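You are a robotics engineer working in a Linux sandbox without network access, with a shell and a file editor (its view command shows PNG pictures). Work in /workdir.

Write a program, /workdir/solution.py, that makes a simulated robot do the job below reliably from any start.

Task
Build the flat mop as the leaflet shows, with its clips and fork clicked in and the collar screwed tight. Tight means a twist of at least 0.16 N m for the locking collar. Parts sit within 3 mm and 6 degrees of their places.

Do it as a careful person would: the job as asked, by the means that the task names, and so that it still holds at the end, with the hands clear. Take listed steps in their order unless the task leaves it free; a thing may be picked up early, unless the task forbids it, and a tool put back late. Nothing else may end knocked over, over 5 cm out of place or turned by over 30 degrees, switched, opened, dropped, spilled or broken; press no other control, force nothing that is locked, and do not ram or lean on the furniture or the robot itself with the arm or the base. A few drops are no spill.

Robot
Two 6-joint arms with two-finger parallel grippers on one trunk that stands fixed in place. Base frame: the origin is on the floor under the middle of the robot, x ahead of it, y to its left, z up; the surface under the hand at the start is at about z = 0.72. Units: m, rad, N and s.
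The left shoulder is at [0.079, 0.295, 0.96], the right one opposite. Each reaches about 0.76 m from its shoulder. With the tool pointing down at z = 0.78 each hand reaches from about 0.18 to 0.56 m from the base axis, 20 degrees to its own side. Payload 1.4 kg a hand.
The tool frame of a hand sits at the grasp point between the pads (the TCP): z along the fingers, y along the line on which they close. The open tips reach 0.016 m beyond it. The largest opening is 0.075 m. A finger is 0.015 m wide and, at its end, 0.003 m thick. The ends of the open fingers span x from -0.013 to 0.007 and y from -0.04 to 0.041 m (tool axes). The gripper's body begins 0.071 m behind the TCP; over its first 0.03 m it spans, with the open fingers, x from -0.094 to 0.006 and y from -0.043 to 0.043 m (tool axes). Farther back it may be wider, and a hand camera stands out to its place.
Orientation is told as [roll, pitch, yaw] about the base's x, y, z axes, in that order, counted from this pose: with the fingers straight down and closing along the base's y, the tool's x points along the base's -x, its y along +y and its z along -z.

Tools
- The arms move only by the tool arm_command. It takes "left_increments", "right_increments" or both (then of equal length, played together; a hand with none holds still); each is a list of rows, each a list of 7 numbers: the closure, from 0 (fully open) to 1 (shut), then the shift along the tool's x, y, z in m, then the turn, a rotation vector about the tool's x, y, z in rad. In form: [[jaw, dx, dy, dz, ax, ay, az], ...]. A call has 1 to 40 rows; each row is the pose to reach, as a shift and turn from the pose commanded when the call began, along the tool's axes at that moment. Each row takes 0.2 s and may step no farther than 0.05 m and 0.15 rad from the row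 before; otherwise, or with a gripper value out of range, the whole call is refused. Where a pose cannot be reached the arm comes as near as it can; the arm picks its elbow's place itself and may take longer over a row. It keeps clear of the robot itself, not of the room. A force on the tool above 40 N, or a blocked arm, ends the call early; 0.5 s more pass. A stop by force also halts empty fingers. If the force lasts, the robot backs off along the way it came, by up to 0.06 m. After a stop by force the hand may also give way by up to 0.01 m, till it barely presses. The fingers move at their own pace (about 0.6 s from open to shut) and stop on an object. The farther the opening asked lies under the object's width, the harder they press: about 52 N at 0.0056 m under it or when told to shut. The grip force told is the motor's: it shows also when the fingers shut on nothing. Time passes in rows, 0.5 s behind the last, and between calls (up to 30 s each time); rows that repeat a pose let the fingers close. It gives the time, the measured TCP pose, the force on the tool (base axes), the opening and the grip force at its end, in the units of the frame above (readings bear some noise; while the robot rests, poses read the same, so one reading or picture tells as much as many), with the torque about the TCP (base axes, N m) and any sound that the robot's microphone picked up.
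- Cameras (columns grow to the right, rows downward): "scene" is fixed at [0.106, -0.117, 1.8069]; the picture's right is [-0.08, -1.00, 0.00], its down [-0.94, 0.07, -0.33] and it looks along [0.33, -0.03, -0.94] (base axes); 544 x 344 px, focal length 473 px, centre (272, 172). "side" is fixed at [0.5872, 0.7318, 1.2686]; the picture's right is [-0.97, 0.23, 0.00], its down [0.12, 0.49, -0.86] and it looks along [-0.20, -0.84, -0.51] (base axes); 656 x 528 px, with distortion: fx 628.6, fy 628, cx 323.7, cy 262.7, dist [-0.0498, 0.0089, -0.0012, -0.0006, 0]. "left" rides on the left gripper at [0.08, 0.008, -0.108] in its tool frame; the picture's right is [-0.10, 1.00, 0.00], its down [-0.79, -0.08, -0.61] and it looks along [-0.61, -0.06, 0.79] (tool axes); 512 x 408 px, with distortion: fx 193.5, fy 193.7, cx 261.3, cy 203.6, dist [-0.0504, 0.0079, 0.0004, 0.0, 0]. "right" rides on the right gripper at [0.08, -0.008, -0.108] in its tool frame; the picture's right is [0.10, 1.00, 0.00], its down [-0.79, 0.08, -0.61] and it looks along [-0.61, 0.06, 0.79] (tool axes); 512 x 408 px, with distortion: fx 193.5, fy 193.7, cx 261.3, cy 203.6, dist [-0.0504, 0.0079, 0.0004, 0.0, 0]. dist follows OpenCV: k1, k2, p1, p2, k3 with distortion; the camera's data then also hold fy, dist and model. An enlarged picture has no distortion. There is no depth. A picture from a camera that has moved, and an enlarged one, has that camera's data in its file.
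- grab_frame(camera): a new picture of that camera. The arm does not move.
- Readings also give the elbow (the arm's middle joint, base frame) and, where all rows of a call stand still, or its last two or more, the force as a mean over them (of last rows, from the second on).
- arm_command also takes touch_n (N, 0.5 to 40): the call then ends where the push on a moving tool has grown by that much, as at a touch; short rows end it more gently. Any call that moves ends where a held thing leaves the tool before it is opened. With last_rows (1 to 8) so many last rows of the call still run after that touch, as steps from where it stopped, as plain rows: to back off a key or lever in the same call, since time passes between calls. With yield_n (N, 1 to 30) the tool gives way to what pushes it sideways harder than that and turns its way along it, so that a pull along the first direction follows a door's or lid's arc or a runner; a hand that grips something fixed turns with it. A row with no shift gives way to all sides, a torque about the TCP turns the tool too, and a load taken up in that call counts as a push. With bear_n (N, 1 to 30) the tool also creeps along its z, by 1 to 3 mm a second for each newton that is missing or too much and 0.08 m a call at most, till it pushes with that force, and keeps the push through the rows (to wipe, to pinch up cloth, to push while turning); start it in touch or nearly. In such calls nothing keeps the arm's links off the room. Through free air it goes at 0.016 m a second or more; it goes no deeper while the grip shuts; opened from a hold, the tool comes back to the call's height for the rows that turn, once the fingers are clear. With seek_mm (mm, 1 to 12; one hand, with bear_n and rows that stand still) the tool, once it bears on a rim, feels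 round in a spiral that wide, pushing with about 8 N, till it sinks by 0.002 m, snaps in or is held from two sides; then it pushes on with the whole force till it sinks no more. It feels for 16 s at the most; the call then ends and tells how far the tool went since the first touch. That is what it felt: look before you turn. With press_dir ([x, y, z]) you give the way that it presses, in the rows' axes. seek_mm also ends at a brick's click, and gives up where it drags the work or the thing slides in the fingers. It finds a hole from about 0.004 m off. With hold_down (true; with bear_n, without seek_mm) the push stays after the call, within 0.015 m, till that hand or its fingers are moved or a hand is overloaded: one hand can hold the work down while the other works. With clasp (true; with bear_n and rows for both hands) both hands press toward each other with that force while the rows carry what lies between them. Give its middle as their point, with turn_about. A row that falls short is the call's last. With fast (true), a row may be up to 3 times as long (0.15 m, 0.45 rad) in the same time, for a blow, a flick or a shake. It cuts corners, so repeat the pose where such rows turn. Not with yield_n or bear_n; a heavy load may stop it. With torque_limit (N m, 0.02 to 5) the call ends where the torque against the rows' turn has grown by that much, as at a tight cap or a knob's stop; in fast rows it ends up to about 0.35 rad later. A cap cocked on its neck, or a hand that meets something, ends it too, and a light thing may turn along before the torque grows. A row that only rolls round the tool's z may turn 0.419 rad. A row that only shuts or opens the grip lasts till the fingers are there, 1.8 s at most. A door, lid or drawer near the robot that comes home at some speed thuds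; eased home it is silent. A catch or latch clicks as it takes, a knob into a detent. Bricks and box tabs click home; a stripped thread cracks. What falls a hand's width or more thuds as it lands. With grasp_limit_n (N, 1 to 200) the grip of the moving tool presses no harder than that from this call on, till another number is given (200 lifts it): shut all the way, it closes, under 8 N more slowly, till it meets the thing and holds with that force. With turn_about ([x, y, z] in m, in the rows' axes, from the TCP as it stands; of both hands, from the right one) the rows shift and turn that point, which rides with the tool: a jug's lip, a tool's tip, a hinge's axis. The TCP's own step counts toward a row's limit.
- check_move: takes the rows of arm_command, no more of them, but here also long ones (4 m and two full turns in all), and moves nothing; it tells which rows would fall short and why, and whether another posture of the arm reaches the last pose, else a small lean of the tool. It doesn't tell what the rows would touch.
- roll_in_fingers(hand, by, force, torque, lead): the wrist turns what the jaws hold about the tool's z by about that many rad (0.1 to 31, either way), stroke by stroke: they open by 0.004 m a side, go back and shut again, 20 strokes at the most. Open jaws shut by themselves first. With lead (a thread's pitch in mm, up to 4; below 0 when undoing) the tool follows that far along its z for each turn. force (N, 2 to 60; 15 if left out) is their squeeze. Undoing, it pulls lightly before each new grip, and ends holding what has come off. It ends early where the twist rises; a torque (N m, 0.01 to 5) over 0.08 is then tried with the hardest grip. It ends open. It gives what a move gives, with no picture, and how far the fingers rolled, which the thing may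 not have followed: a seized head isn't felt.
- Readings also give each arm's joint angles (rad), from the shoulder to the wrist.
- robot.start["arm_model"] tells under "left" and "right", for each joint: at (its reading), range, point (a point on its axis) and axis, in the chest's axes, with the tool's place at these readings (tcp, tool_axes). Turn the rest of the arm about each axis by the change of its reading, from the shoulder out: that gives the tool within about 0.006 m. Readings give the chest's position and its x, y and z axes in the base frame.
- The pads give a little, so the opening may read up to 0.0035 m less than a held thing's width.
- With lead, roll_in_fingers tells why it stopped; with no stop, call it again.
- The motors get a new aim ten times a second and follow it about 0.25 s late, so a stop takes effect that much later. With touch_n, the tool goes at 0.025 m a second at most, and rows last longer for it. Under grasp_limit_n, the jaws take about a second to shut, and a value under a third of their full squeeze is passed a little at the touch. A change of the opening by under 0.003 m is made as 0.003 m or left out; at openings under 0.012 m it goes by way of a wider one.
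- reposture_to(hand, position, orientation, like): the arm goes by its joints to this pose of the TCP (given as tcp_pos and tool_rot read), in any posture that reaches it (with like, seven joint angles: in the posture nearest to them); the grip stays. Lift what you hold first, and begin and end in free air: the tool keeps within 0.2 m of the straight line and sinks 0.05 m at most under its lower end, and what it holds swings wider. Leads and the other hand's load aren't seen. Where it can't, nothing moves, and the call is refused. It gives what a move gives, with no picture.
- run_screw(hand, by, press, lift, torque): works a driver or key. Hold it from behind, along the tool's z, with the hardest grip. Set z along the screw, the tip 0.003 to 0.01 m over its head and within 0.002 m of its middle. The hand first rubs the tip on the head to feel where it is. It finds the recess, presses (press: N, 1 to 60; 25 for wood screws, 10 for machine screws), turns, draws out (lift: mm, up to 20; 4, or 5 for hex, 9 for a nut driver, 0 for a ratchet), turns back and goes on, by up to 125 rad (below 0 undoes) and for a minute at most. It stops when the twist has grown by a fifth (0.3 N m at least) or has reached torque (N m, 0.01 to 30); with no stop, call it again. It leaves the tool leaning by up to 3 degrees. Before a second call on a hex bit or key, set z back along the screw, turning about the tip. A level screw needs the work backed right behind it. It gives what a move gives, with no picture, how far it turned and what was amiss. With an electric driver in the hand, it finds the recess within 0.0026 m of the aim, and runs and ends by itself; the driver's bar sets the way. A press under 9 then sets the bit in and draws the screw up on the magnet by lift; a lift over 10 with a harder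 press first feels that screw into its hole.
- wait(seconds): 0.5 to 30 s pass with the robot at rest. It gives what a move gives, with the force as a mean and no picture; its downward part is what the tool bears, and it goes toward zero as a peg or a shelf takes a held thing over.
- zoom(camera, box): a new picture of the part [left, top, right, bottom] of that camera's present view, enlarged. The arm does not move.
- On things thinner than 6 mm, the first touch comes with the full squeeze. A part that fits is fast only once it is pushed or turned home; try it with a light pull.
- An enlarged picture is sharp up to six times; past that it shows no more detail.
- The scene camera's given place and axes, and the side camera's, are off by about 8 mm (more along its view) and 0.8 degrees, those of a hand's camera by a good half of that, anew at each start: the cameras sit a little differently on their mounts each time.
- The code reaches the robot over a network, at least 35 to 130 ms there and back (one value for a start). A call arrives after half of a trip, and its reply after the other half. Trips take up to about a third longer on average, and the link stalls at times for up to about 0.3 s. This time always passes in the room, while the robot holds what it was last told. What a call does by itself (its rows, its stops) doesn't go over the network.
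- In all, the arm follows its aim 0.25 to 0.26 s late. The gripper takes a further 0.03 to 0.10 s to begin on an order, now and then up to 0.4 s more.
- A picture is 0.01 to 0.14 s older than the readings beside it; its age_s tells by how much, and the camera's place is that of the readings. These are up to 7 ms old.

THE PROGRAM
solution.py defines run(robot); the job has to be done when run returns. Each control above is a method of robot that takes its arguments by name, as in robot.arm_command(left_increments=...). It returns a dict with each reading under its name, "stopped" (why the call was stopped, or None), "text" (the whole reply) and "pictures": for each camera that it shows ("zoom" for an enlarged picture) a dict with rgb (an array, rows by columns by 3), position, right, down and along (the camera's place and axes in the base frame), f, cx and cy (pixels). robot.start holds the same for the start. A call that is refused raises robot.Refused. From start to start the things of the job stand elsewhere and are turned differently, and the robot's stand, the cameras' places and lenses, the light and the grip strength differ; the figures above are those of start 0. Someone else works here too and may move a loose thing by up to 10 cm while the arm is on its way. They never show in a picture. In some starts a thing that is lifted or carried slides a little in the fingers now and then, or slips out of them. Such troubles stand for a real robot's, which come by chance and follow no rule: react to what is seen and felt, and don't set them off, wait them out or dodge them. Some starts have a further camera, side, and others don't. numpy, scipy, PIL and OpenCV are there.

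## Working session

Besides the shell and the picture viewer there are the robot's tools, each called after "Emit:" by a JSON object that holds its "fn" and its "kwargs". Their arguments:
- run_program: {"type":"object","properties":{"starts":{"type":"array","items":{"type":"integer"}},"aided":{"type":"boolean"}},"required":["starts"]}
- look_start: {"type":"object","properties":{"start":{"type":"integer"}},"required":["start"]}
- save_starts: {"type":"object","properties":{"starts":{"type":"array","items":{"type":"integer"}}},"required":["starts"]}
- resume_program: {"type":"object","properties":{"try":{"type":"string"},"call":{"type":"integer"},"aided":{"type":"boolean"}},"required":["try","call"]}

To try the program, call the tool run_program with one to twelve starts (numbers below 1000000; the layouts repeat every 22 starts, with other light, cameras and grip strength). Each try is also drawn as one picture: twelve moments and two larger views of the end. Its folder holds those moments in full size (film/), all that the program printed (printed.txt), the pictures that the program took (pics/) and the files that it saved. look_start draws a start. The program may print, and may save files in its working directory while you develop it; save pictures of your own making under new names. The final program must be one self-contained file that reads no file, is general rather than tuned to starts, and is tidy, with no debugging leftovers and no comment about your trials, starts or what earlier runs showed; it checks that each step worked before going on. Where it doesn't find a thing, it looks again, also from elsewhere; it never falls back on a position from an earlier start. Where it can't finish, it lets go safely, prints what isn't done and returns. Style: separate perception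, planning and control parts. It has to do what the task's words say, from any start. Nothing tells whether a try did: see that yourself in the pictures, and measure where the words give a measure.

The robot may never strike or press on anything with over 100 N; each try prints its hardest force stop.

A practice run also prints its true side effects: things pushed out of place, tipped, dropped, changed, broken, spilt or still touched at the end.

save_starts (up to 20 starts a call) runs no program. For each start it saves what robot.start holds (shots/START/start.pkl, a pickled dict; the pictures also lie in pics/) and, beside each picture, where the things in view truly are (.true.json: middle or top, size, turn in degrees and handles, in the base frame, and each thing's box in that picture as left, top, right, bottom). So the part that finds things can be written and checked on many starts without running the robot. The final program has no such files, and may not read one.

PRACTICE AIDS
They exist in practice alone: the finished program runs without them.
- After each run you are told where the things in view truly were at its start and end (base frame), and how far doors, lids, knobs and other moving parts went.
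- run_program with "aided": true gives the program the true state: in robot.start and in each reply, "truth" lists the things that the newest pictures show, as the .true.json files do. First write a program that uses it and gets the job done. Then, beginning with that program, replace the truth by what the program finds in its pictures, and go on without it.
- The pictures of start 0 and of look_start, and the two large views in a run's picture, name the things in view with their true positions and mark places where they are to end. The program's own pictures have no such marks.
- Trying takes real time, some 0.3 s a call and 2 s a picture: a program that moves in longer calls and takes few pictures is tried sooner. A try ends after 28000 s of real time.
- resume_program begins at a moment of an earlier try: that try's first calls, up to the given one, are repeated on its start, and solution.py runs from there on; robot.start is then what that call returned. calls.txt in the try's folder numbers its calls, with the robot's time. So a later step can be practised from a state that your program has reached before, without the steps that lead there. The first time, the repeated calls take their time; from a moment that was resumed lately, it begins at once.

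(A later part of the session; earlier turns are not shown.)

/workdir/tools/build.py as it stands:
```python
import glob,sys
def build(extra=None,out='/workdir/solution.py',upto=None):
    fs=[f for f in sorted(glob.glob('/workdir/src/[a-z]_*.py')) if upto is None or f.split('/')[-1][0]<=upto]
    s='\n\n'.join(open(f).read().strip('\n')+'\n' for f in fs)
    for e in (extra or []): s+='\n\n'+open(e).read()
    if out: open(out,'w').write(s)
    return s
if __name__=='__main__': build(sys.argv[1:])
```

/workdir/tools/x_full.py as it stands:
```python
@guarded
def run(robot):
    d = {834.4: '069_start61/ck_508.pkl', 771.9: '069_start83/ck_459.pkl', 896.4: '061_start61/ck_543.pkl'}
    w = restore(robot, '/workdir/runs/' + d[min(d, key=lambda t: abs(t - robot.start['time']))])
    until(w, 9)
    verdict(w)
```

```bash
cd /workdir && sed -n 2600,2889p solution.py
```

```text
        world, step, seat, pin = self.world, fitting.step, fitting.seat, self.world.loose[-1]
        try:
            if not any(self.grip(plan_pick(world, step, pin), pin) for _ in range(2)):
                raise Trouble("the pin does not stay where it is")
            arm = self.arms[self.load.hand]
            plate = sight_plate(self.cameras, world, arm.hand, 0.012, [self.check_load()], self.load)
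            off = inv(plate @ seat) @ arm.tool @ self.load.pose
            level = turn(X * rotvec(off[:3, :3])) @ inv(self.load.pose)
            arm.slide(plate @ seat @ shift(X * off[:3, 3]) @ level, 0.002)
            outside = seat @ shift(-(step.depth + 0.01) * X) @ level
            _, left = self.feed(arm, plate, outside, -seat[:3, 0], PIN_WEIGHT)
            arm.relax()
            if left > 7 * MM:
                raise Trouble("the pin sticks in the fork")
        except Trouble:
            world.built.append((PIN, seat))
            self.last = fitting
            if self.load:
                self.let_go()
            raise

    def dress_pin(self):
        """Pushes the pin home if it has crept out, and presses on its head till that turns no further."""
        step, hand, before = STEP_OF[PIN], None, np.inf
        seat = next(at for kind, at in self.world.built if kind is PIN)
        for attempt in range(8):
            off = self.inspect(step, seat, hand)
            if off is None:
                raise Trouble("the pin is not in its seat")
            short, roll = -off[0, 3], wrap(rotvec(off[:3, :3])[0], np.pi / 2)
            if short > 1.3 * MM:
                hand, before = self.press(step, seat, short), np.inf
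            elif abs(roll) > 8 * DEG or abs(roll - before) > (1 + attempt) * 1.1 * DEG:
                hand, before = self.press(LEVELLING, seat, 3 * MM), roll
            else:
                return
        raise Trouble("the pin does not stay square in its seat")

    def unfit(self, step, off):
        """Counts the part fitted last as loose again; off is its pose in its seat's frame, if that is known."""
        self.last, T = None, self.world.plate @ self.world.built.pop()[1]
        if off is not None:
            out = -(step.depth + off[:3, 3] @ step.way + 0.01) * (T @ off)[:3, :3] @ step.way
            self.world.loose.append(Thing(step.kind, T @ off, out=out))

    def refasten(self):
        """If the fork has been heard to come loose, presses it back in through the socket."""
        for _ in range(2):
            if not self.link.latched:
                self.press(STEP_OF[SOCKET], SOCKET_SEAT)


# =============================================================================
# Control: screwing the collar tight
# =============================================================================

SCREW_PRESS, MOST_TURNS = 5.0, 6
USUAL_FRICTION, TWIST_RISING, TWIST_AIM = 0.1, 0.09, 0.225


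class Screwing:
    """Strokes of one hand round the tube. The first is made in the air, to learn what the aims must lead by.

    The torque read during the free strokes is the joints' friction; what comes on top of it is the collar's twist.
    """

    def __init__(self, worker):
        self.worker, self.world = worker, worker.world
        self.collar = COLLAR_SEAT @ shift(5 * MM * Z)
        hand, self.orbit = plan_orbit(self.world, self.world.plate @ self.collar)
        self.arm, self.leads, self.friction = worker.arms[hand], [], []
        self.approach = None

    def sight(self):
        """The tool's poses along the stroke, after a look at the plate."""
        self.world.calibration.loosen_plate(2 * MM)
        return sight_plate(self.worker.cameras, self.world, self.arm.hand, 0.01) @ self.collar @ self.orbit

    def rehearse(self):
        arm, tools = self.arm, self.world.plate @ self.collar @ self.orbit
        self.worker.park(other_hand(arm.hand))
        arm.open_to(COLLAR_WIDTH + FINGER_GAP + 8 * MM)
        self.worker.go(arm.hand, tools[0] @ shift(-0.04 * Z))
        tools = self.sight()
        arm.slide(tools[0], 0.006)
        self.approach = Approach(arm, tools[0], tools[1, :3, 3] - tools[0, :3, 3])
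        self.approach.settle(tools[0], 1 * MM)
        self.leads = [self.approach.leads[-1]]
        for tool in tools[1:]:
            aim = arm.posture(tool) + np.mean(self.leads[-2:], axis=0)
            arm.play([forward(arm.hand, aim)] * 3)
            self.leads.append(aim - arm.posture())
        sight_plate(self.worker.cameras, self.world, arm.hand, 0.01)
        self.turn_back(tools)

    def turn_back(self, tools):
        self.arm.follow([self.arm.posture(tool) for tool in (*tools[::-4], tools[0])])

    def stroke(self):
        """Grips the collar, turns it as far as the hand can and lets it go; gives its twist if it has got tight."""
        arm, link, tools = self.arm, self.worker.link, self.sight()
        self.approach.settle(tools[0], 0.8 * MM)
        centre, marks = apply(tools[0], PADS), np.arange(len(tools))
        aims = np.array([q + lead + give(arm.hand, q, centre, -SCREW_PRESS * Z)
                         for q, lead in zip(map(arm.posture, tools), self.leads)])
        friction = np.mean(self.friction or [np.full(len(marks), USUAL_FRICTION)], axis=0)
        friction = np.convolve(np.pad(friction, 2, "edge"), np.ones(5) / 5, "valid")
        torques, twists, at = [], [0.0], 0.0
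        try:
            arm.open_to(0)
            if abs(arm.width + 1.5 * MM - COLLAR_WIDTH) > 3 * MM:
                raise Trouble("the fingers missed the collar")
            self.refasten()
            arm.follow([aims[0]], 0.3)
            latched = link.latched
            while at < marks[-1] - 0.01 and np.mean(twists[-3:]) < TWIST_AIM and link.latched >= latched:
                at = min(at + (1 / 3 if max(twists[-2:]) > TWIST_RISING or at < 0.9 else 1), marks[-1])
                arm.play([forward(arm.hand, [np.interp(at, marks, column) for column in aims.T])] * 4)
                arm.lead = self.leads[round(at)]
                lever = np.cross(arm.tool[:3, 3] - centre, arm.read("wrist_force"))
                torques.append((at, arm.read("torque")[2] + lever[2]))
                twists.append(torques[-1][1] - np.interp(at, marks, friction))
            popped = link.latched < latched
            twist, enough = (max(twists[-3:]), 2 * TWIST_RISING) if popped else (np.mean(twists[-3:]), TWIST_AIM)
            self.refasten()
        finally:
            arm.relax()
            arm.open_to(COLLAR_WIDTH + FINGER_GAP)
        if not self.friction or max(np.convolve(twists, np.ones(3) / 3)) < TWIST_RISING:
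            self.friction.append(np.interp(marks, *np.transpose(torques)))
        self.turn_back(tools[:int(at) + 1])
        return twist if twist >= enough else None

    def refasten(self):
        """If the fork has been heard to come loose, presses it back in through the gripped collar."""
        if not self.worker.link.latched:
            self.arm.relax()
            self.worker.bear(self.arm, PADS, (8, 14, 18, 22))

    def run(self):
        """Turns the collar till it is tight."""
        self.rehearse()
        try:
            for _ in range(int(MOST_TURNS * 60 / (len(self.orbit) - 1)) + 1):
                twist = self.stroke()
                if twist:
                    print(f"The collar has taken a twist of {twist:.2f} N m.")
                    return
            raise Trouble("the collar does not get tight")
        finally:
            self.arm.slide(self.arm.tool @ shift(-0.045 * Z), 0.006)


# =============================================================================
# Control: the whole job
# =============================================================================

MOST_TROUBLES = 10
MISHAPS = Trouble, ValueError, LookupError


class Builder(Fitter):
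    """Works through the leaflet's steps, and takes up again what went wrong."""

    def __init__(self, robot):
        super().__init__(robot)
        self.awake = self.tight = self.done = False

    def missing(self):
        """The kinds of the parts that should lie loose."""
        kinds = [step.kind for step in STEPS[len(self.world.built):]]
        if self.load:
            kinds.remove(self.load.kind)
        return kinds

    @staticmethod
    def purpose(step, kind, T):
        """The step, if a part that lies so is to be taken for it. A socket that has fallen is first stood up."""
        return step if kind is step.kind and (kind is not SOCKET or T[2, 2] > 0.9) else None

    def choose(self, step):
        """The visit that takes the next part for a step, or else one that is in its way; and that part."""
        world = self.world
        things = sorted((thing for thing in world.loose if thing.kind is step.kind), key=lambda thing: -thing.score)
        if not things:
            raise Trouble(f"no {step.kind.name} is in sight")
        fallen = step.kind is not FORK and things[0].pose[2, 2] < 0.7
        for closely, thing in itertools.product((False, True)[int(fallen):], things):
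            if closely:
                self.examine(thing)
            if self.purpose(step, SOCKET, thing.pose):
                self.orient(thing)
            with suppress(Trouble):
                return plan_pick(world, self.purpose(step, thing.kind, thing.pose), thing), thing
        other = plan_clearing(world, self.purpose(step, things[0].kind, things[0].pose), things[0])
        return plan_pick(world, None, other), other

    def bring(self, step):
        """Brings a part to its seat, with as many new grips as that needs."""
        for _ in range(12):
            if self.load is None and not self.pick(*self.choose(step)):
                continue
            visit = plan_place(self.world, self.purpose(step, self.load.kind, self.load.lay), self.load)
            if visit.station.seat is not None:
                self.insert(step, visit)
                return self.secure(visit.hand)
            self.put_down(visit)
        raise Trouble(f"the {step.kind.name} does not get to its seat")

    def proceed(self):
        """Does the next thing that is due."""
        if not self.awake:
            self.wake()
            self.awake = True
            self.survey(self.missing())
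        elif self.last and not self.last.secured:
            self.secure()
        elif len(self.world.built) < len(STEPS):
            self.bring(STEPS[len(self.world.built)])
        elif not self.tight:
            Screwing(self).run()
            self.tight = True
        else:
            self.review()
            self.park(*HANDS)
            self.done = True
            print("Done." if self.link.latched else "Not done: click the fork in")

    def review(self):
        """Makes sure that the collar has gone down its thread, and makes good what screwing it has worked loose."""
        off = self.inspect(STEP_OF[COLLAR], COLLAR_SEAT)
        if off is None or off[2, 3] > 3.5 * MM:
            self.tight = False
            raise Trouble("the collar is not down")
        self.refasten()
        self.dress_pin()

    def recover(self):
        """Looks at everything anew. A part that gives trouble twice is put down, to be taken afresh.

        If that is the pin, the socket may be at fault and is fitted anew.
        """
        if not self.holds():
            self.load = None
        if not self.awake:
            return
        self.survey(self.missing(), fallen=True)
        if self.last and self.last.step.kind is SOCKET:
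            self.last.secured = False
        if self.load:
            self.load.troubles += 1
            kind = self.load.kind
            if self.load.troubles > 1 and kind is not TUBE:
                self.put_down(plan_place(self.world, None, self.load))
                if kind is PIN and self.world.built[-1][0] is SOCKET:
                    self.unfit(STEP_OF[SOCKET], np.eye(4))

    def build(self):
        troubles, troubled = [], False
        while not self.done:
            try:
                if troubled:
                    self.recover()
                troubled = False
                self.proceed()
            except MISHAPS as trouble:
                print(f"Trouble: {trouble}.")
                troubled = True
                troubles.append(len(self.world.built))
                if troubles.count(troubles[-1]) >= MOST_TROUBLES:
                    return self.give_up()

    def give_up(self):
        """Puts down what a hand holds, parks the arms and tells what is not done."""
        for anywhere in (True, True, False):
            with suppress(*MISHAPS):
                if self.holds():
                    load = self.load
                    back = Visit(load.hand, Station(load.lay, 0.06 * Z), load.lay, load.grasp)
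                    self.put_down(plan_place(self.world, None, load) if anywhere else back)
        for hand in HANDS:
            with suppress(*MISHAPS):
                self.park(hand)
        fitted = len(self.world.built) - bool(self.last and not self.last.secured)
        left = [f"fit the {step.kind.name}" for step in STEPS[fitted:]]
        print("Not done:", ", ".join(left + ["tighten the collar"] * (not self.tight) + ["set the pin square"]))


def run(robot):
    Builder(robot).build()
```

```bash
cd /workdir && wc -l src/* && grep -n "no free way" -r src && cat tools/mk.sh tools/mkm.sh
```

```text
   196 src/a_geometry.py
    57 src/b_kinematics.py
   316 src/c_models.py
   298 src/d_perception.py
    70 src/e_calibration.py
   175 src/e_search.py
   300 src/e_vision.py
   151 src/f_planning.py
   253 src/g_transfer.py
   172 src/h_control.py
   269 src/i_worker.py
   392 src/j_fitter.py
   100 src/k_screw.py
   144 src/l_main.py
  2893 total
src/i_worker.py:29:        raise Trouble(f"the {hand} arm finds no free way")
#!/bin/bash
# tools/mk.sh [checkpoint]  -> debug build
cd /workdir
cat > tools/x_full.py <<F
@guarded
def run(robot):
    w = restore(robot, '/workdir/runs/$1') if robot.start['time'] > 1 else Builder(robot)
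    ${2:-w.build()}
    verdict(w)
F
python tools/build.py tools/x_debug.py tools/x_full.py
cd /tmp && python -c "
import sys; sys.path.insert(0,'/workdir'); import solution"
#!/bin/bash
# tools/mkm.sh 'stmt' RUN/ck_NNN.pkl ...  -> debug build that picks the checkpoint by the robot's time
cd /workdir; stmt="$1"; shift
python - "$stmt" "$@" <<'P'
import sys
d={}
for c in sys.argv[2:]:
    run,n=c.split('/')[0],int(c[-7:-4])
    t=[float(l.split()[1]) for l in open(f'/workdir/runs/{run}/calls.txt') if l.split()[0]==str(n)][0]; d[t]=c
open('tools/x_full.py','w').write(f'''@guarded
def run(robot):
    d = {d!r}
    w = restore(robot, '/workdir/runs/' + d[min(d, key=lambda t: abs(t - robot.start['time']))])
    {sys.argv[1]}
    verdict(w)
''')
print(d)
P
python tools/build.py tools/x_debug.py tools/x_full.py
```

```bash
cd /workdir && cat src/f_planning.py && sed -n 1,120p src/i_worker.py
```

```text
# =============================================================================
# Planning: room to move
# =============================================================================

BODY_MARGIN = 3 * MM
LINK_BALLS = ([(1, Z * z, 0.05) for z in np.linspace(0, UPPER_ARM, 6)]
              + [(2, rot(-Y * FOREARM_BEND)[:, 2] * z + X * -0.02, 0.05) for z in np.linspace(0, FOREARM, 8)]
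              + [(3, mm(0, 0, 20), 0.045), (3, mm(-60, 0, 74), 0.045), (3, mm(-60, 0, 30), 0.04)])
HAND_BALLS = [(6, mm(*point), radius * MM) for *point, radius in (
    (-44, 0, -165, 45), (-44, 0, -115, 50), (-70, 0, -70, 62), (-15, 0, -70, 62), (-20, 0, -20, 55),
    (20, 0, -122, 25), (55, 0, -122, 25), (91, 0, -121, 30))]
FURNITURE = [box((-0.15, -0.44, 0), (0.165, 0.44, 0.875)), box((-0.07, -0.05, 0), (0.03, 0.05, 2)),
             box((-1, -2, 0), (2, 2, TABLE_Z))]
JOINT_ROOM, SPARE_REACH, ACROSS = 0.05, 0.006, np.cos(58 * DEG)


def balls(frames, layout):
    """The centres (..., n, 3) and radii of balls that ride on an arm's links."""
    link, offset, radius = (np.array(column) for column in zip(*layout))
    frames = frames[..., link, :, :]
    return (frames[..., :3, :3] @ offset[..., None])[..., 0] + frames[..., :3, 3], radius


class Space:
    """The room that one arm has among solids and beside the other arm."""

    def __init__(self, hand, calibration, solids, other_joints):
        self.hand, self.calibration, self.solids = hand, calibration, FURNITURE + list(solids)
        self.other = balls(links(other_hand(hand), other_joints), LINK_BALLS + HAND_BALLS)

    def strain(self, poses):
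        """For tool poses (..., 4, 4): 0 with room in all joints, more near a limit, infinite out of reach."""
        q, spare = self.calibration.posture(self.hand, poses)
        room = np.delete(np.minimum(q - JOINT_LOW, JOINT_HIGH - q), 2, axis=-1).min(axis=-1)
        stretch = ramp(spare, 0.05, SPARE_REACH) ** 2 + 10 * ramp(spare, 0.026, SPARE_REACH) ** 2
        strain = ramp(room, 0.3, JOINT_ROOM) ** 2 + stretch
        return np.where((room > JOINT_ROOM) & (spare > SPARE_REACH), strain, np.inf)

    def clearance(self, q, width, load=None, enough=0.03):
        """For joint angles (m, 6): how far arm, hand and load (points in the tool frame) stay from everything."""
        frames = links(self.hand, np.atleast_2d(q))
        local = hand_cloud(width) if load is None else np.vstack([hand_cloud(width), load])
        centres, radii = balls(frames, LINK_BALLS[2:])
        tools = frames[:, 6]
        points = np.concatenate([centres, local @ tools[:, :3, :3].transpose(0, 2, 1) + tools[:, None, :3, 3]], 1)
        radii = np.r_[radii, np.full(len(BODY_CLOUD), BODY_MARGIN), np.zeros(len(local) - len(BODY_CLOUD))]
        low, high = (points - radii[:, None]).min(axis=1) - enough, (points + radii[:, None]).max(axis=1) + enough
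        least = np.full(len(points), enough)
        for solid in self.solids:
            near = ((solid.low < high) & (solid.high > low)).all(axis=1)
            if near.any():
                least[near] = np.minimum(least[near], (solid.distance(points[near]) - radii).min(axis=1))
        outer = np.r_[:len(LINK_BALLS) - 2, len(LINK_BALLS) - 2:len(radii):7]
        apart = cdist(points[:, outer].reshape(-1, 3), self.other[0]).reshape(len(points), len(outer), -1)
        return np.minimum(least, (apart - radii[outer, None] - self.other[1]).min(axis=(1, 2)) - 0.015)

    def clearance_at(self, poses, width, load=None):
        """The clearance at tool poses (..., 4, 4)."""
        q = inverse(self.hand, poses)[0]
        return self.clearance(q.reshape(-1, 6), width, load).reshape(q.shape[:-1])

    def admits(self, tool, width):
        """Whether the hand can be at a pose, if only just."""
        return self.calibration.posture(self.hand, tool)[1] > 0 and self.clearance_at(tool, width) > -3 * MM

    def route(self, start, goal, width, load, margin):
        """Joint angles to pass through from start to goal, or None: the shortest free way in a lazy roadmap."""
        ends = np.array([start, goal])
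        tools = forward(self.hand, ends)
        allowed = np.minimum(self.clearance(ends, width, load), margin) - 2 * MM
        nodes = [start, goal]
        for T in tools:
            inward = unit((ARM_BASE[self.hand] - T[:3, 3]) * (1, 1, 0))
            for step in (0.04 * Z, 0.09 * Z, 0.16 * Z + 0.04 * inward, 0.1 * Z + 0.1 * inward, -0.07 * T[:3, 2],
                         -0.14 * T[:3, 2]):
                q, spare = inverse(self.hand, shift(step) @ T)
                nodes += [q] if spare > 0 else []
        chance = np.random.default_rng(0)
        nodes += list(start + (goal - start) * chance.random((60, 1))
                      + chance.normal((0, -0.35, 0, 0, 0, 0), (0.35, 0.3, 0.3, 0.3, 0.2, 0.3), (60, 6)))
        nodes = np.clip(nodes, JOINT_LOW + 0.05, JOINT_HIGH - 0.05)
        nodes[:, 2] = np.maximum(nodes[:, 2], FOREARM_BEND + 0.35)
        nodes[:2] = ends

        def free(q):
            places = forward(self.hand, q)[:, None, :3, 3]
            needed = (allowed + 0.15 * np.linalg.norm(places - tools[:, :3, 3], axis=-1)).min(axis=1)
            return self.clearance(q, width, load) > np.minimum(needed, margin)

        nodes = nodes[np.r_[True, True, free(nodes[2:])]]
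        length = joint_distance(nodes[:, None], nodes)
        cost, checked = length + 0.05, set()
        for _ in range(300):
            before = dijkstra(cost, indices=0, return_predecessors=True)[1]
            if before[1] < 0:
                break
            path = [1]
            while path[0] != 0:
                path.insert(0, before[path[0]])
            for a, b in zip(path, path[1:]):
                if (a, b) not in checked:
                    checked.add((a, b))
                    if not free(np.linspace(nodes[a], nodes[b], int(length[a, b] / 0.015) + 3)[1:-1]).all():
                        cost[a, b] = cost[b, a] = np.inf
                        break
            else:
                return nodes[path]
        return None


def joint_distance(a, b):
    """About how far the hand's parts travel between two postures."""
    return np.linalg.norm((a - b) * (0.5, 0.5, 0.45, 0.25, 0.18, 0.12), axis=-1)


def other_hand(hand):
    return HANDS[hand == "left"]


def parked(hand, inward=-0.35):
    """Joint angles with the arm folded back, its camera looking down, and turned that far toward the middle."""
    return np.array([-inward if hand == "left" else inward, -0.75, 2.2, 1.05, 0, 0])


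def viewpoints(space, target, distances, width, across=0 * Z, count=400):
    """Free joint angles at which the hand's camera sees a target past the fingers and the trunk, the nearest first.

    The line of sight may be asked to run across a direction.
    """
    chance, sight, found = np.random.default_rng(1), unit((-0.35, 0, 0.94)), []
    for distance in distances:
        yaws = heading(target - ARM_BASE[space.hand]) + chance.uniform(-1.4, 1.4, count)
        R = spins(Z, yaws) @ spins(-Y, chance.uniform(-0.5, 0.9, count)) @ TOOL_DOWN
        poses = transforms(R, target - R @ (CAMERA + distance * sight))
        poses = poses[(space.strain(poses) < 0.7) & (np.abs(R @ sight @ across) < ACROSS)][:40]
        poses = poses[[not hidden(FURNITURE[:1], apply(T, CAMERA), target + ring(0.05, 0, 6), 0).any() for T in poses]]
        if len(poses):
            found += list(inverse(space.hand, poses[space.clearance_at(poses, width) >= 0.03])[0])
        if len(found) >= 25:
            break
    return found


def beside(space, tool, load, point):
    """A pose near the tool's from which its camera sees the most around a point past the load and the fingers."""
    poses = np.array([shift(offset) @ tool for offset in np.vstack([ring(r, 0.006, 12) for r in (0.035, 0.05)])])
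    solids = finger_solids(load.width) + [load.kind.hull.moved(load.pose)]
    spots = np.vstack([point + ring(0.012, z, 8) for z in (0, -0.022)])
    unseen = np.array([hidden(solids, CAMERA, apply(inv(T), spots), 2 * MM).mean() for T in poses])
    cost = 3 * unseen + 0.3 * space.strain(poses) + 10 * np.linalg.norm((poses - tool)[:, :3, 3], axis=1)
    return poses[np.where(space.clearance_at(poses, load.width, load.cloud) > 5 * MM, cost, np.inf).argmin()]
# =============================================================================
# Control: looking around, taking and putting down
# =============================================================================

class Worker:
    """Moves the arms among the things on the table and keeps the world up to date."""

    def __init__(self, robot):
        self.link, calibration = Link(robot), Calibration()
        self.arms = {hand: Arm(self.link, hand, calibration) for hand in HANDS}
        self.cameras, self.world = Cameras(self.link, self.arms), World(calibration)
        self.load = None
        self.unknown, self.mistaken = [], []
        self.looked_from = {hand: [parked(hand)] for hand in HANDS}

    def space(self, hand):
        solids = self.world.obstacles() + self.unknown
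        return Space(hand, self.world.calibration, solids, self.arms[other_hand(hand)].joints)

    def cargo(self, hand):
        return self.load.cloud if self.load and self.load.hand == hand else None

    def travel(self, hand, joints):
        arm, space = self.arms[hand], self.space(hand)
        for margin in mm(22, 13, 7):
            route = space.route(arm.joints, joints, arm.width, self.cargo(hand), margin)
            if route is not None:
                return arm.travel(route)
        raise Trouble(f"the {hand} arm finds no free way")

    def park(self, *hands):
        for hand in hands:
            if joint_distance(self.arms[hand].joints, parked(hand)) > 0.03:
                self.travel(hand, parked(hand))

    @contextmanager
    def overlooking(self, hand):
        """Turns a parked hand's camera to the middle of the table for a while."""
        self.travel(hand, parked(hand, 0.3))
        yield
        self.park(hand)

    def go(self, hand, tool):
        self.park(other_hand(hand))
        self.travel(hand, inverse(hand, tool)[0])

    def free_hands(self, point):
        """The hands that hold nothing, the one nearer to a point first."""
        hands = [hand for hand in HANDS if self.cargo(hand) is None]
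        return sorted(hands, key=lambda hand: np.linalg.norm(point - ARM_BASE[hand]))

    def look_at(self, target, distances, hands=None, across=0 * Z):
        """Brings a hand's camera to a target, from a posture unlike the last ones; gives the hand."""
        for direction, hand in itertools.product((across, 0 * Z), hands or self.free_hands(target)):
            self.park(other_hand(hand))
            choices = viewpoints(self.space(hand), target, distances, self.arms[hand].width, direction)
            if choices:
                earlier = self.looked_from[hand]
                earlier.append(max(choices, key=lambda q: min(np.linalg.norm(q - other) for other in earlier[-4:])))
                self.travel(hand, earlier[-1])
                return hand
        raise Trouble("no hand gets a view of the place")

    @contextmanager
    def keeping_high(self):
        """Keeps the arms above the parts, while it is not known where they lie."""
        self.unknown = [box((0.15, -1, 0), (1, 1, TABLE_Z + 0.085))]
        if self.world.stand:
            self.unknown.append(drum(((0.04, 0), (0.04, 0.23)), self.world.stand.pose, 12))
        try:
            yield
        finally:
            self.unknown = []

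    def spot_plate(self):
        """Finds the plate with the scene camera, or else with a hand's; gives that camera's name and the pose seen."""
        for name in ("scene", *self.free_hands(self.world.plate[:3, 3])):
            with self.overlooking(name) if name in HANDS else nullcontext(), suppress(Trouble):
                seen = find_plate(self.cameras, self.world, name)
                self.world.calibration.loosen_plate(0.02, seen)
                return name, seen
        raise Trouble("the plate is not in sight")

    def wake(self):
        """Parks the arms over whatever lies below them, and fits the cameras and the arms to the scene."""
        world, cameras = self.world, self.cameras
        for hand, arm in self.arms.items():
            self.unknown = [box((0.3, -1, 0), (1, 1, min(arm.tool[2, 3] - 0.03, 0.99)))]
            world.wall = min(-0.62, arm.tool[1, 3] - 0.1)
            if arm.width < WIDEST - 2 * MM:
                arm.open_to(WIDEST)
            self.park(hand)
        (finder, seen), mounted = self.spot_plate(), {}
        for hand in HANDS:
            with self.overlooking(hand), suppress(Trouble):
                cameras.balance(hand)
                mounted[hand] = cameras.fit_mount(hand)
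                sight_plate(cameras, world, hand, 0.05)
        cameras.align(finder, seen, world.plate)
        views = cameras.tiles("scene") + [cameras.look("right")]
        world.leaflet = find_leaflet([cameras.look("scene"), views[-1]], world.plate)
        world.stand = next(iter(search(STAND, views, world.built_things(), 1, doubt=6)), None)
        world.wall = right_edge(bare_table(views))
        with self.keeping_high():
            for hand, count in itertools.product(HANDS[::-1], range(4)):
                with suppress(Trouble):
                    self.look_at(world.plate[:3, 3], (0.25, 0.3, 0.36, 0.43, 0.5), [hand])
                    mounted[hand] = mounted[hand] or cameras.fit_mount(hand)
                    sight_plate(cameras, world, hand, 0.03 if count < 2 else 0.012)
            self.park(*HANDS)

    def outlooks(self):
        """Sets of views of the table: from the scene camera first, then from the hands at more and more places."""
        cameras = self.cameras
        views = cameras.tiles("scene")
        self.world.bare = bare_table(views + [cameras.look("right")])
        yield views
        for hand in HANDS[::-1]:
            with self.overlooking(hand):
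                views = cameras.tiles(hand)
```

```bash
cd /workdir && cat src/g_transfer.py && cat src/h_control.py
```

```text
# =============================================================================
# Planning: how a part gets to its seat
# =============================================================================

HOVER, STAND_OFF = mm(4, 60)
REGRASP_COST = 2.5
BLIND_SIGHTS = {CLIP: (70 * DEG, 78 * DEG), PIN: (58 * DEG, 72 * DEG)}
END_ON_SIGHT = 55 * DEG, 80 * DEG
HAND_OUTLINE = hand_cloud(0.03)[ConvexHull(hand_cloud(0.03)).vertices]


@dataclass(eq=False)
class Station:
    """A pose in which a part lies or may be put, the shift that frees it from there, and what a visit costs extra."""
    pose: np.ndarray
    out: np.ndarray
    seat: np.ndarray = None
    final: bool = False
    cost: float = 0.0


@dataclass
class Visit:
    """A hand at a station, with the part's pose there and the grasp on it."""
    hand: str
    station: Station
    pose: np.ndarray
    grasp: Grasp

    @property
    def tool(self):
        return self.pose @ self.grasp.tool


def seat_stations(world, step):
    return [Station(world.plate @ seat, -(step.depth + HOVER) * (world.plate @ seat)[:3, :3] @ step.way, seat, True)
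            for seat in world.free_seats(step)]


def free_spots(world, radius, most, without=None):
    """Bare places on the table with that much room around them, spread out, the roomiest first."""
    room = cv2.distanceTransform(world.bare.astype(np.uint8), cv2.DIST_L2, 3)[::5, ::5].ravel() * CELL
    places = GRID[::5, ::5].reshape(-1, 2)
    keep = (room > radius) & (np.abs(places[:, 0] - 0.45) < 0.19) & (np.abs(places[:, 1]) < 0.5)
    places = np.c_[places[keep], np.full(keep.sum(), TABLE_Z + 0.01)]
    apart = np.min([solid.distance(places) for solid in world.obstacles(without)], axis=0)
    spots = []
    for k in np.argsort(-np.minimum(apart, 0.07) + 0.1 * np.abs(places[:, 0] - 0.42) + 0.03 * np.abs(places[:, 1])):
        if apart[k] > radius + 0.012 and all(np.linalg.norm(places[k] - spot) > 0.07 for spot in spots):
            spots.append(places[k])
    return spots[:most]


def relay_stations(world, kind, without=None, fallen=False):
    """Where a part can be put down to be taken anew; one that has fallen may have to be laid on its side."""
    spots = free_spots(world, 0.012 + min(kind.radius / 2, 0.025), 14, without)
    places = list(itertools.product(spots, kind.rests[:2 if kind is FORK else 1]))
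    if fallen:
        places += itertools.product(spots[:5], kind.rests[2:])
    poses = [shift((*spot[:2], 0)) @ turn(Z * yaw) @ rest for spot, rest in places
             for yaw in np.arange(0, max(kind.period if rest[2, 2] > 0.99 else 6.28, 0.1), 30 * DEG)]
    if kind is TUBE:
        solids = world.obstacles(without) + FURNITURE[:1]
        poses = [T for T in poses if all(solid.distance(apply(T, kind.cloud)).min() > 0.02 for solid in solids)]
    if kind is COLLAR:
        poses.append(world.stand.pose @ shift(STAND_HEIGHT * Z))
    return [Station(T, 0.02 * Z, cost=5.0 * (kind is TUBE)) for T in poses]


class Transfer:
    """Finds the cheapest chain of grasps over stations to a seat. Collisions are checked only where it matters."""

    def __init__(self, kind, stations, spaces, grasps):
        self.stations, self.spaces, self.grasps = stations, spaces, grasps
        self.parts = np.array([station.pose for station in stations])[:, None] @ kind.twins
        self.holds = np.array([grasp.tool for grasp in grasps])
        self.final = np.array([station.final for station in stations])
        self.outs = np.array([station.out for station in stations])
        self.cost = np.full((len(spaces), *self.parts.shape[:2], len(grasps)), np.inf)
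        self.checked = np.zeros(self.cost.shape, bool)
        heights = (np.einsum("vi,gij->vgj", part[:, 2], self.holds) for part in self.parts)
        index = np.nonzero([(z[..., 2] < 0.2) & ((z[..., :3] @ HAND_OUTLINE.T).min(-1) + z[..., 3] > TABLE_Z)
                            for z in heights])
        tools = self.parts[index[:2]] @ self.holds[index[2]]
        tilt, sight = np.arccos(np.clip(-tools[:, 2, 2], -1, 1)), np.arccos(-tools[:, 2, :3] @ unit(PADS - CAMERA))
        awkward = (tilt**2 + 0.6 * ramp(sight, 50 * DEG, 90 * DEG)) * (1 + self.final[index[0]])
        if kind in BLIND_SIGHTS:
            awkward += 4 * self.final[index[0]] * ramp(sight, *BLIND_SIGHTS[kind])
        if kind in (SOCKET, TUBE):
            awkward += 4 * (self.parts[index[0], 0, 2, 2] < 0.7) * ramp(sight, *END_ON_SIGHT)
        awkward += np.array([grasp.cost for grasp in grasps])[index[2]] / 2
        awkward += np.array([station.cost for station in stations])[index[0]]
        for cost, space in zip(self.cost, spaces):
            cost[index] = awkward + space.strain(self.ways(tools, self.outs[index[0]])).max(axis=1) * 0.6

    @staticmethod
    def ways(tools, outs):
        """For tool poses at stations (n, 4, 4): these, and the ends of the ways with the part and without it."""
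        poses = np.repeat(tools[:, None], 3, axis=1)
        poses[:, 1, :3, 3] += outs
        poses[:, 2, :3, 3] -= STAND_OFF * tools[:, :3, 2]
        return poses

    def check(self, h, s, g, rank):
        """Adds the collisions to the costs of a hand's most promising visits at a station, among grasps like g."""
        width, space = self.grasps[g].width, self.spaces[h]
        unlike = np.array([grasp.width != width for grasp in self.grasps])
        rank = np.where(self.checked[h, s] | unlike, np.inf, self.cost[h, s] + rank)
        rank[:, g] -= 0.3
        order = np.argsort(rank, axis=None)[:8]
        v, g = np.unravel_index(order[np.isfinite(rank.ravel()[order])], rank.shape)
        there, shut, opened = self.ways(self.parts[s, v] @ self.holds[g], self.outs[s]).swapaxes(0, 1)
        clear = np.minimum(space.clearance_at(np.linspace(there, shut, 3), width),
                           space.clearance_at(np.linspace(there, opened, 3), width + FINGER_GAP)).min(axis=0)
        self.cost[h, s, v, g] += np.where(clear > 0.5 * MM, ramp(clear, 5 * MM, 0), np.inf)
        self.checked[h, s, v, g] = True

    def cheapest_chain(self, starts, held):
        """The visits (hand, station, grasp, what each grasp costs at its other end) by the present costs; or None."""
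        visits = self.cost.min(axis=2)
        value = np.where(self.final, 0, np.inf)
        for _ in range(4):
            carried = (visits + value[:, None]).min(axis=1)
            value = np.where(self.final, 0, REGRASP_COST + (visits + carried[:, None]).min(axis=(0, 2)))
        carried = (visits + value[:, None]).min(axis=1)
        chain, s, grip = [], value[:starts].argmin(), held
        if not np.isfinite(carried[held] if held else value[s]):
            return None
        while not chain or not self.final[s]:
            if grip is None:
                grip = np.unravel_index((visits[:, s] + carried).argmin(), carried.shape)
                chain.append((grip[0], s, grip[1], carried[grip[0]]))
            (h, g), grip = grip, None
            taken = visits[h, s] if chain else np.where(np.arange(len(self.grasps)) == g, 0, np.inf)
            s = (visits[h, :, g] + value).argmin()
            chain.append((h, s, g, taken))
        return chain

    def twin(self, h, s, g):
        """The index of the part's best turn for a hand, a station and a grasp."""
        return self.cost[h, s, :, g].argmin()

    def solve(self, starts=1, held=None):
        """The visits from taking the part at one of the first stations, or from holding it as (hand, grasp)."""
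        for _ in range(400):
            chain = self.cheapest_chain(starts, held)
            if chain is None:
                break
            unchecked = [(h, s, g, rank) for h, s, g, rank in chain if not self.checked[h, s, self.twin(h, s, g), g]]
            if not unchecked:
                return [Visit(self.spaces[h].hand, self.stations[s], self.parts[s, self.twin(h, s, g)], self.grasps[g])
                        for h, s, g, _ in chain]
            for entry in unchecked:
                self.check(*entry)
        raise Trouble("no way to the seat was found")


def spaces_for(world, without=None):
    return [Space(hand, world.calibration, world.obstacles(without), parked(other_hand(hand))) for hand in HANDS]


def goals(world, step, kind, T, without=None):
    """The stations for a part that has the pose T. Without a step, any place where it stands as usual will do."""
    relays = relay_stations(world, kind, without, fallen=T[2, 2] < (-0.3 if kind is FORK else 0.7))
    if step:
        return seat_stations(world, step) + relays
    return [replace(station, final=abs(station.pose[2, 2] - kind.rests[0][2, 2]) < 0.1) for station in relays]


def plan_pick(world, step, thing):
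    """The visit that takes a loose part on its way to a step's seat, or aside.

    Where there is no other way, the fingers come crooked to a part with flat sides, which turns as they close.
    """
    kind, starts = thing.kind, [Station(thing.pose, thing.out)]
    if kind in (FORK, PIN) and thing.hull.low[2] < TABLE_Z + 4 * MM:
        pivot = apply(thing.pose @ kind.grasps[0].tool, PADS)
        starts += [Station(turn(Z * a * DEG, pivot) @ thing.pose, thing.out, cost=2 + abs(a) / 10)
                   for a in (-33, -22, -11, 11, 22, 33)]
    stations = starts + goals(world, step, kind, thing.pose, thing if step else None)
    return Transfer(kind, stations, spaces_for(world, thing), kind.grasps).solve(len(starts))[0]


def plan_place(world, step, load):
    """The visit that puts a held part into a step's seat, or down on the way there, or aside.

    If there is no such way, the part is set down leaning, as little as will do.
    """
    for goal, lean in [(step, 0)] + [(None, a * DEG) for a in (0, 8, -8, 16, -16, 30, -30, 50, -50)]:
        grasps = [Grasp(inv(turn(Y * lean, PADS) @ load.pose), load.width)] + load.kind.grasps
        with suppress(Trouble):
            transfer = Transfer(load.kind, goals(world, goal, load.kind, load.lay), spaces_for(world), grasps)
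            visit = transfer.solve(held=(HANDS.index(load.hand), 0))[0]
            T = visit.tool @ load.pose
            rise = np.subtract(*(apply(A, load.kind.hull.corners)[:, 2].min() for A in (visit.pose, T)))
            return Visit(load.hand, visit.station, shift(rise * Z) @ T, load.grasp)
    raise Trouble(f"there is no place for the {load.kind.name}")


def plan_clearing(world, step, thing):
    """The loose neighbour that keeps the hands from a part."""
    others = [other for other in world.loose if other is not thing and other.kind is not TUBE]
    for other in sorted(others, key=lambda other: np.linalg.norm(other.middle - thing.middle))[:3]:
        cleared = copy(world)
        cleared.loose = [kept for kept in world.loose if kept is not other]
        with suppress(Trouble):
            plan_pick(cleared, step, thing)
            return other
    raise Trouble(f"no hand can take the {thing.kind.name}")


def plan_press(world, step, seat):
    """The visit in which fingertips push a part into its seat with the least give in the arm."""
    part, choices = world.plate @ seat, []
    way = part[:3, :3] @ step.way
    for space in spaces_for(world):
        for T in part @ step.kind.twins:
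            tools = T @ np.array([press.tool for press in step.presses])
            strains = space.strain(tools) + space.strain(shift(-0.03 * way) @ tools)
            for press, tool, strain in zip(step.presses, tools, strains):
                if strain < np.inf:
                    lead = give(space.hand, inverse(space.hand, tool)[0], apply(tool, FINGER_REACH * Z), -20 * Z)
                    choices.append((10 * np.abs(lead).max() + 0.3 * strain, space, Visit(space.hand, None, T, press)))
    for _, space, visit in sorted(choices, key=lambda choice: choice[0]):
        poses = np.array([shift(-back * way) @ visit.tool for back in mm(7, 30)])
        if space.clearance_at(poses, visit.grasp.width).min() > 4 * MM:
            return visit
    raise Trouble(f"no hand can push on the {step.kind.name}")


def plan_orbit(world, collar):
    """The hand and its poses, in the collar's frame, for the longest clockwise stroke round the tube."""
    yaws, best = np.arange(360, 0, -6) * DEG, (0, None, None)
    for space in spaces_for(world):
        for tilt in np.r_[-80:-40:5, 45:81:5] * DEG:
            R = spins(Z, yaws) @ rot(-Y * tilt) @ TOOL_DOWN
            local = transforms(R, COLLAR_GRIP * Z - R @ PADS)
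            strain = space.strain(collar @ local)
            free = strain < 0.8
            if free.sum() > best[0]:
                poses = collar @ local[free]
                clear = np.minimum(space.clearance_at(poses, COLLAR_WIDTH + FINGER_GAP),
                                   space.clearance_at(poses @ shift(-0.04 * Z), COLLAR_WIDTH + FINGER_GAP))
                free[free] = clear > 6 * MM
                smooth = np.abs(np.diff(inverse(space.hand, collar @ local)[0], axis=0, append=0)).max(axis=1) < 0.3
                smooth[-1] = True
                for start in np.flatnonzero(free):
                    count = np.argmin(np.r_[np.roll(free & np.roll(smooth, 1), -start)[:25], False])
                    if count > best[0]:
                        best = count, space.hand, np.roll(local, -start, axis=0)[:count]
    if best[0] < 4:
        raise Trouble("no hand can turn the collar")
    return best[1:]
# =============================================================================
# Control: the arms
# =============================================================================

ROW_SHIFT, ROW_TURN, MOST_ROWS, MOST_CALLS = 0.04, 0.11, 40, 20


def eased(count):
    """Shares of a way for that many rows, the first and last ones shorter."""
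    steps = np.minimum(np.minimum(np.arange(count), np.arange(count)[::-1]) + 1.0, 2)
    return np.cumsum(steps) / steps.sum()


def joint_rows(hand, start, goal, pace=1.0):
    shares = np.linspace(0, 1, 41)
    T = forward(hand, start + np.outer(shares, goal - start))
    turns = Rotation.from_matrix(T[1:, :3, :3] @ T[:-1, :3, :3].transpose(0, 2, 1)).magnitude()
    effort = np.maximum(np.linalg.norm(np.diff(T[:, :3, 3], axis=0), axis=1) / ROW_SHIFT, turns / ROW_TURN) / pace
    effort = np.r_[0, np.cumsum(effort + 1e-9)]
    shares = np.interp(eased(int(effort[-1]) + 2) * effort[-1], effort, shares)
    return list(forward(hand, start + np.outer(shares, goal - start)))


class Arm:
    """One soft arm. It is told true poses, which its calibration turns into those of its readings.

    Its aim is the pose last commanded, which is only guessed after a call that has stopped or fallen short. Its
    lead is how far the joints' aims had to be ahead of them, against weight and friction, at the last stop in free air.
    """

    def __init__(self, link, hand, calibration):
        self.link, self.hand, self.calibration = link, hand, calibration
        self.closure, self.lead = 1 - self.width / WIDEST, np.zeros(6)
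        self.aim, self.guessed = self.reading, False

    def read(self, name):
        return np.array(self.link.readings[f"{self.hand}_{name}"], float)

    @property
    def reading(self):
        return pose(Rotation.from_euler("xyz", self.read("tool_rot")).as_matrix() @ TOOL_DOWN, self.read("tcp_pos"))

    @property
    def tool(self):
        return self.calibration.tool(self.hand, self.reading)

    @property
    def joints(self):
        return inverse(self.hand, self.tool)[0]

    @property
    def width(self):
        return float(self.read("gripper_width"))

    def posture(self, tool=None):
        """The joint readings, now or when the tool has this pose."""
        return (inverse(self.hand, self.reading) if tool is None else self.calibration.posture(self.hand, tool))[0]

    def play(self, aims, leaning=False):
        """Runs through the aims in as many calls as they need; tells if it got through, as a leaning arm need not."""
        for _ in range(MOST_CALLS):
            steps = inv(self.aim) @ np.array(aims[:MOST_ROWS])
            turns = Rotation.from_matrix(steps[:, :3, :3]).as_rotvec()
            count = np.argmax(np.r_[np.linalg.norm(turns, axis=1), np.inf] > 2)
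            rows = np.c_[np.full(len(steps), np.clip(self.closure, 0, 1)), steps[:, :3, 3], turns][:count]
            reply = self.link.call("arm_command", **{f"{self.hand}_increments": rows.tolist()})
            stopped, short = reply["stopped"], re.search(r"out of reach.*?row (\d+)", reply["text"])
            played, aims = aims[:count], aims[count:]
            self.aim = played[-1]
            if stopped or short:
                self.aim, self.guessed = played[int(short[1]) - 1] if leaning and not stopped else self.reading, True
                if leaning:
                    return False
                if stopped:
                    raise Trouble(f"the {self.hand} arm {stopped}")
                aims = aims and joint_rows(self.hand, self.posture(), inverse(self.hand, aims[0])[0]) + aims[1:]
            if not aims:
                return True
        raise Trouble(f"the {self.hand} arm does not get there")

    def follow(self, postures, pace=1.0, leaning=False):
        postures = [inverse(self.hand, self.aim)[0], *postures]
        aims = [T for a, b in zip(postures, postures[1:]) for T in joint_rows(self.hand, a, b, pace)]
        return self.play(aims + aims[-1:] * 2, leaning)

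    def travel(self, route):
        """Follows a route through free air, where the aim is known to lie by the reading."""
        if self.guessed:
            self.aim, self.guessed = self.reading, False
        postures = [self.posture(T) for T in forward(self.hand, route[1:])]
        self.follow(np.clip(postures, JOINT_LOW + 0.02, JOINT_HIGH - 0.02))

    def slide(self, tool, step=0.012):
        """Goes straight to a pose, keeping the lead that the joints' aims have now."""
        start, q = self.tool, self.posture()
        lead, way = inverse(self.hand, self.aim)[0] - q, gap(start, tool)
        count = int(max(np.linalg.norm(way[:3]) / step, np.linalg.norm(way[3:]) / (0.6 * ROW_TURN),
                        np.abs(self.posture(tool) - q).max() / (8 * step))) + 1
        aims = [forward(self.hand, self.posture(nudge(start, way * (k + 1) / count)) + lead) for k in range(count)]
        self.play(aims + aims[-1:] * 2)

    def exert(self, force, point, tool=None):
        """Leans on what the hand touches, here or at a pose, with about this force at a point; tells if it could."""
        q = self.posture(tool)
        return self.follow([q + self.lead + give(self.hand, q, point, force)], 0.3, leaning=True)

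    def relax(self):
        self.follow([self.posture() + self.lead], 0.4)

    def open_to(self, width):
        self.closure = 1 - min(width, WIDEST) / WIDEST
        self.play([self.aim])

    @contextmanager
    def way_back(self, width=None):
        """If the work within fails, the hand opens to the width, if one is given, and goes back to where it is now."""
        start = self.tool
        try:
            yield
        except Trouble:
            self.relax()
            if width:
                self.open_to(width)
            self.slide(start, 0.006)
            raise


class Approach:
    """Stops of an arm near one pose, each with a run-up in which every joint moves as it will along the way.

    So play and friction act alike at each stop, and what the aim must lead by is learnt from the earlier ones.
    """

    def __init__(self, arm, tool, way):
        back = arm.posture(shift(-0.012 * unit(way)) @ tool) - arm.posture(tool)
        self.arm, self.way, self.leads = arm, unit(way), []
        self.run_up = np.where(back < -0.002, -1, 1) * np.clip(np.abs(back), 0.018, 0.07)

    def settle(self, tool, tolerance=np.inf, point=PADS):
        """Comes to the pose, again and again till a point of the tool is that near its line."""
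        arm, goal, misses = self.arm, self.arm.posture(tool), []
        for attempt in range(6):
            aim = goal + (np.mean(self.leads[-4:], axis=0) if self.leads else 0)
            arm.follow([aim + self.run_up, aim + self.run_up, aim], 0.5)
            self.leads.append(aim - arm.posture())
            miss = apply(arm.tool, point) - apply(tool, point)
            note("   settle", miss * 1000)
            if np.hypot(np.linalg.norm(np.cross(miss, self.way)), miss @ self.way / 4) < tolerance * (1 + attempt / 4):
                break
            misses.append(np.linalg.norm(miss))
            if attempt > 1 and min(misses[-2:]) > 6 * MM:
                raise Trouble(f"something holds up the {arm.hand} hand")
        arm.lead = np.mean(self.leads[-2:], axis=0)
        note("   lead", arm.lead * 1000, "run", np.sign(self.run_up), "q", goal, (arm.aim - arm.reading)[:3, 3] * 1000)


class Link:
    """The connection to the robot, with its newest readings and whether the last catch heard took or gave way."""

    def __init__(self, robot):
        self.robot, self.readings, self.latched = robot, robot.start, False

    def call(self, name, **arguments):
        try:
            reply = getattr(self.robot, name)(**arguments)
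        except self.robot.Refused as refusal:
            raise Trouble(f"{name} was refused: {refusal}") from refusal
        for sound in re.findall("snap|click|pop", " ".join(re.findall("heard: (.*)", reply["text"]))):
            self.latched = sound != "pop"
        if "left_tcp_pos" in reply:
            self.readings = reply
        return reply
```

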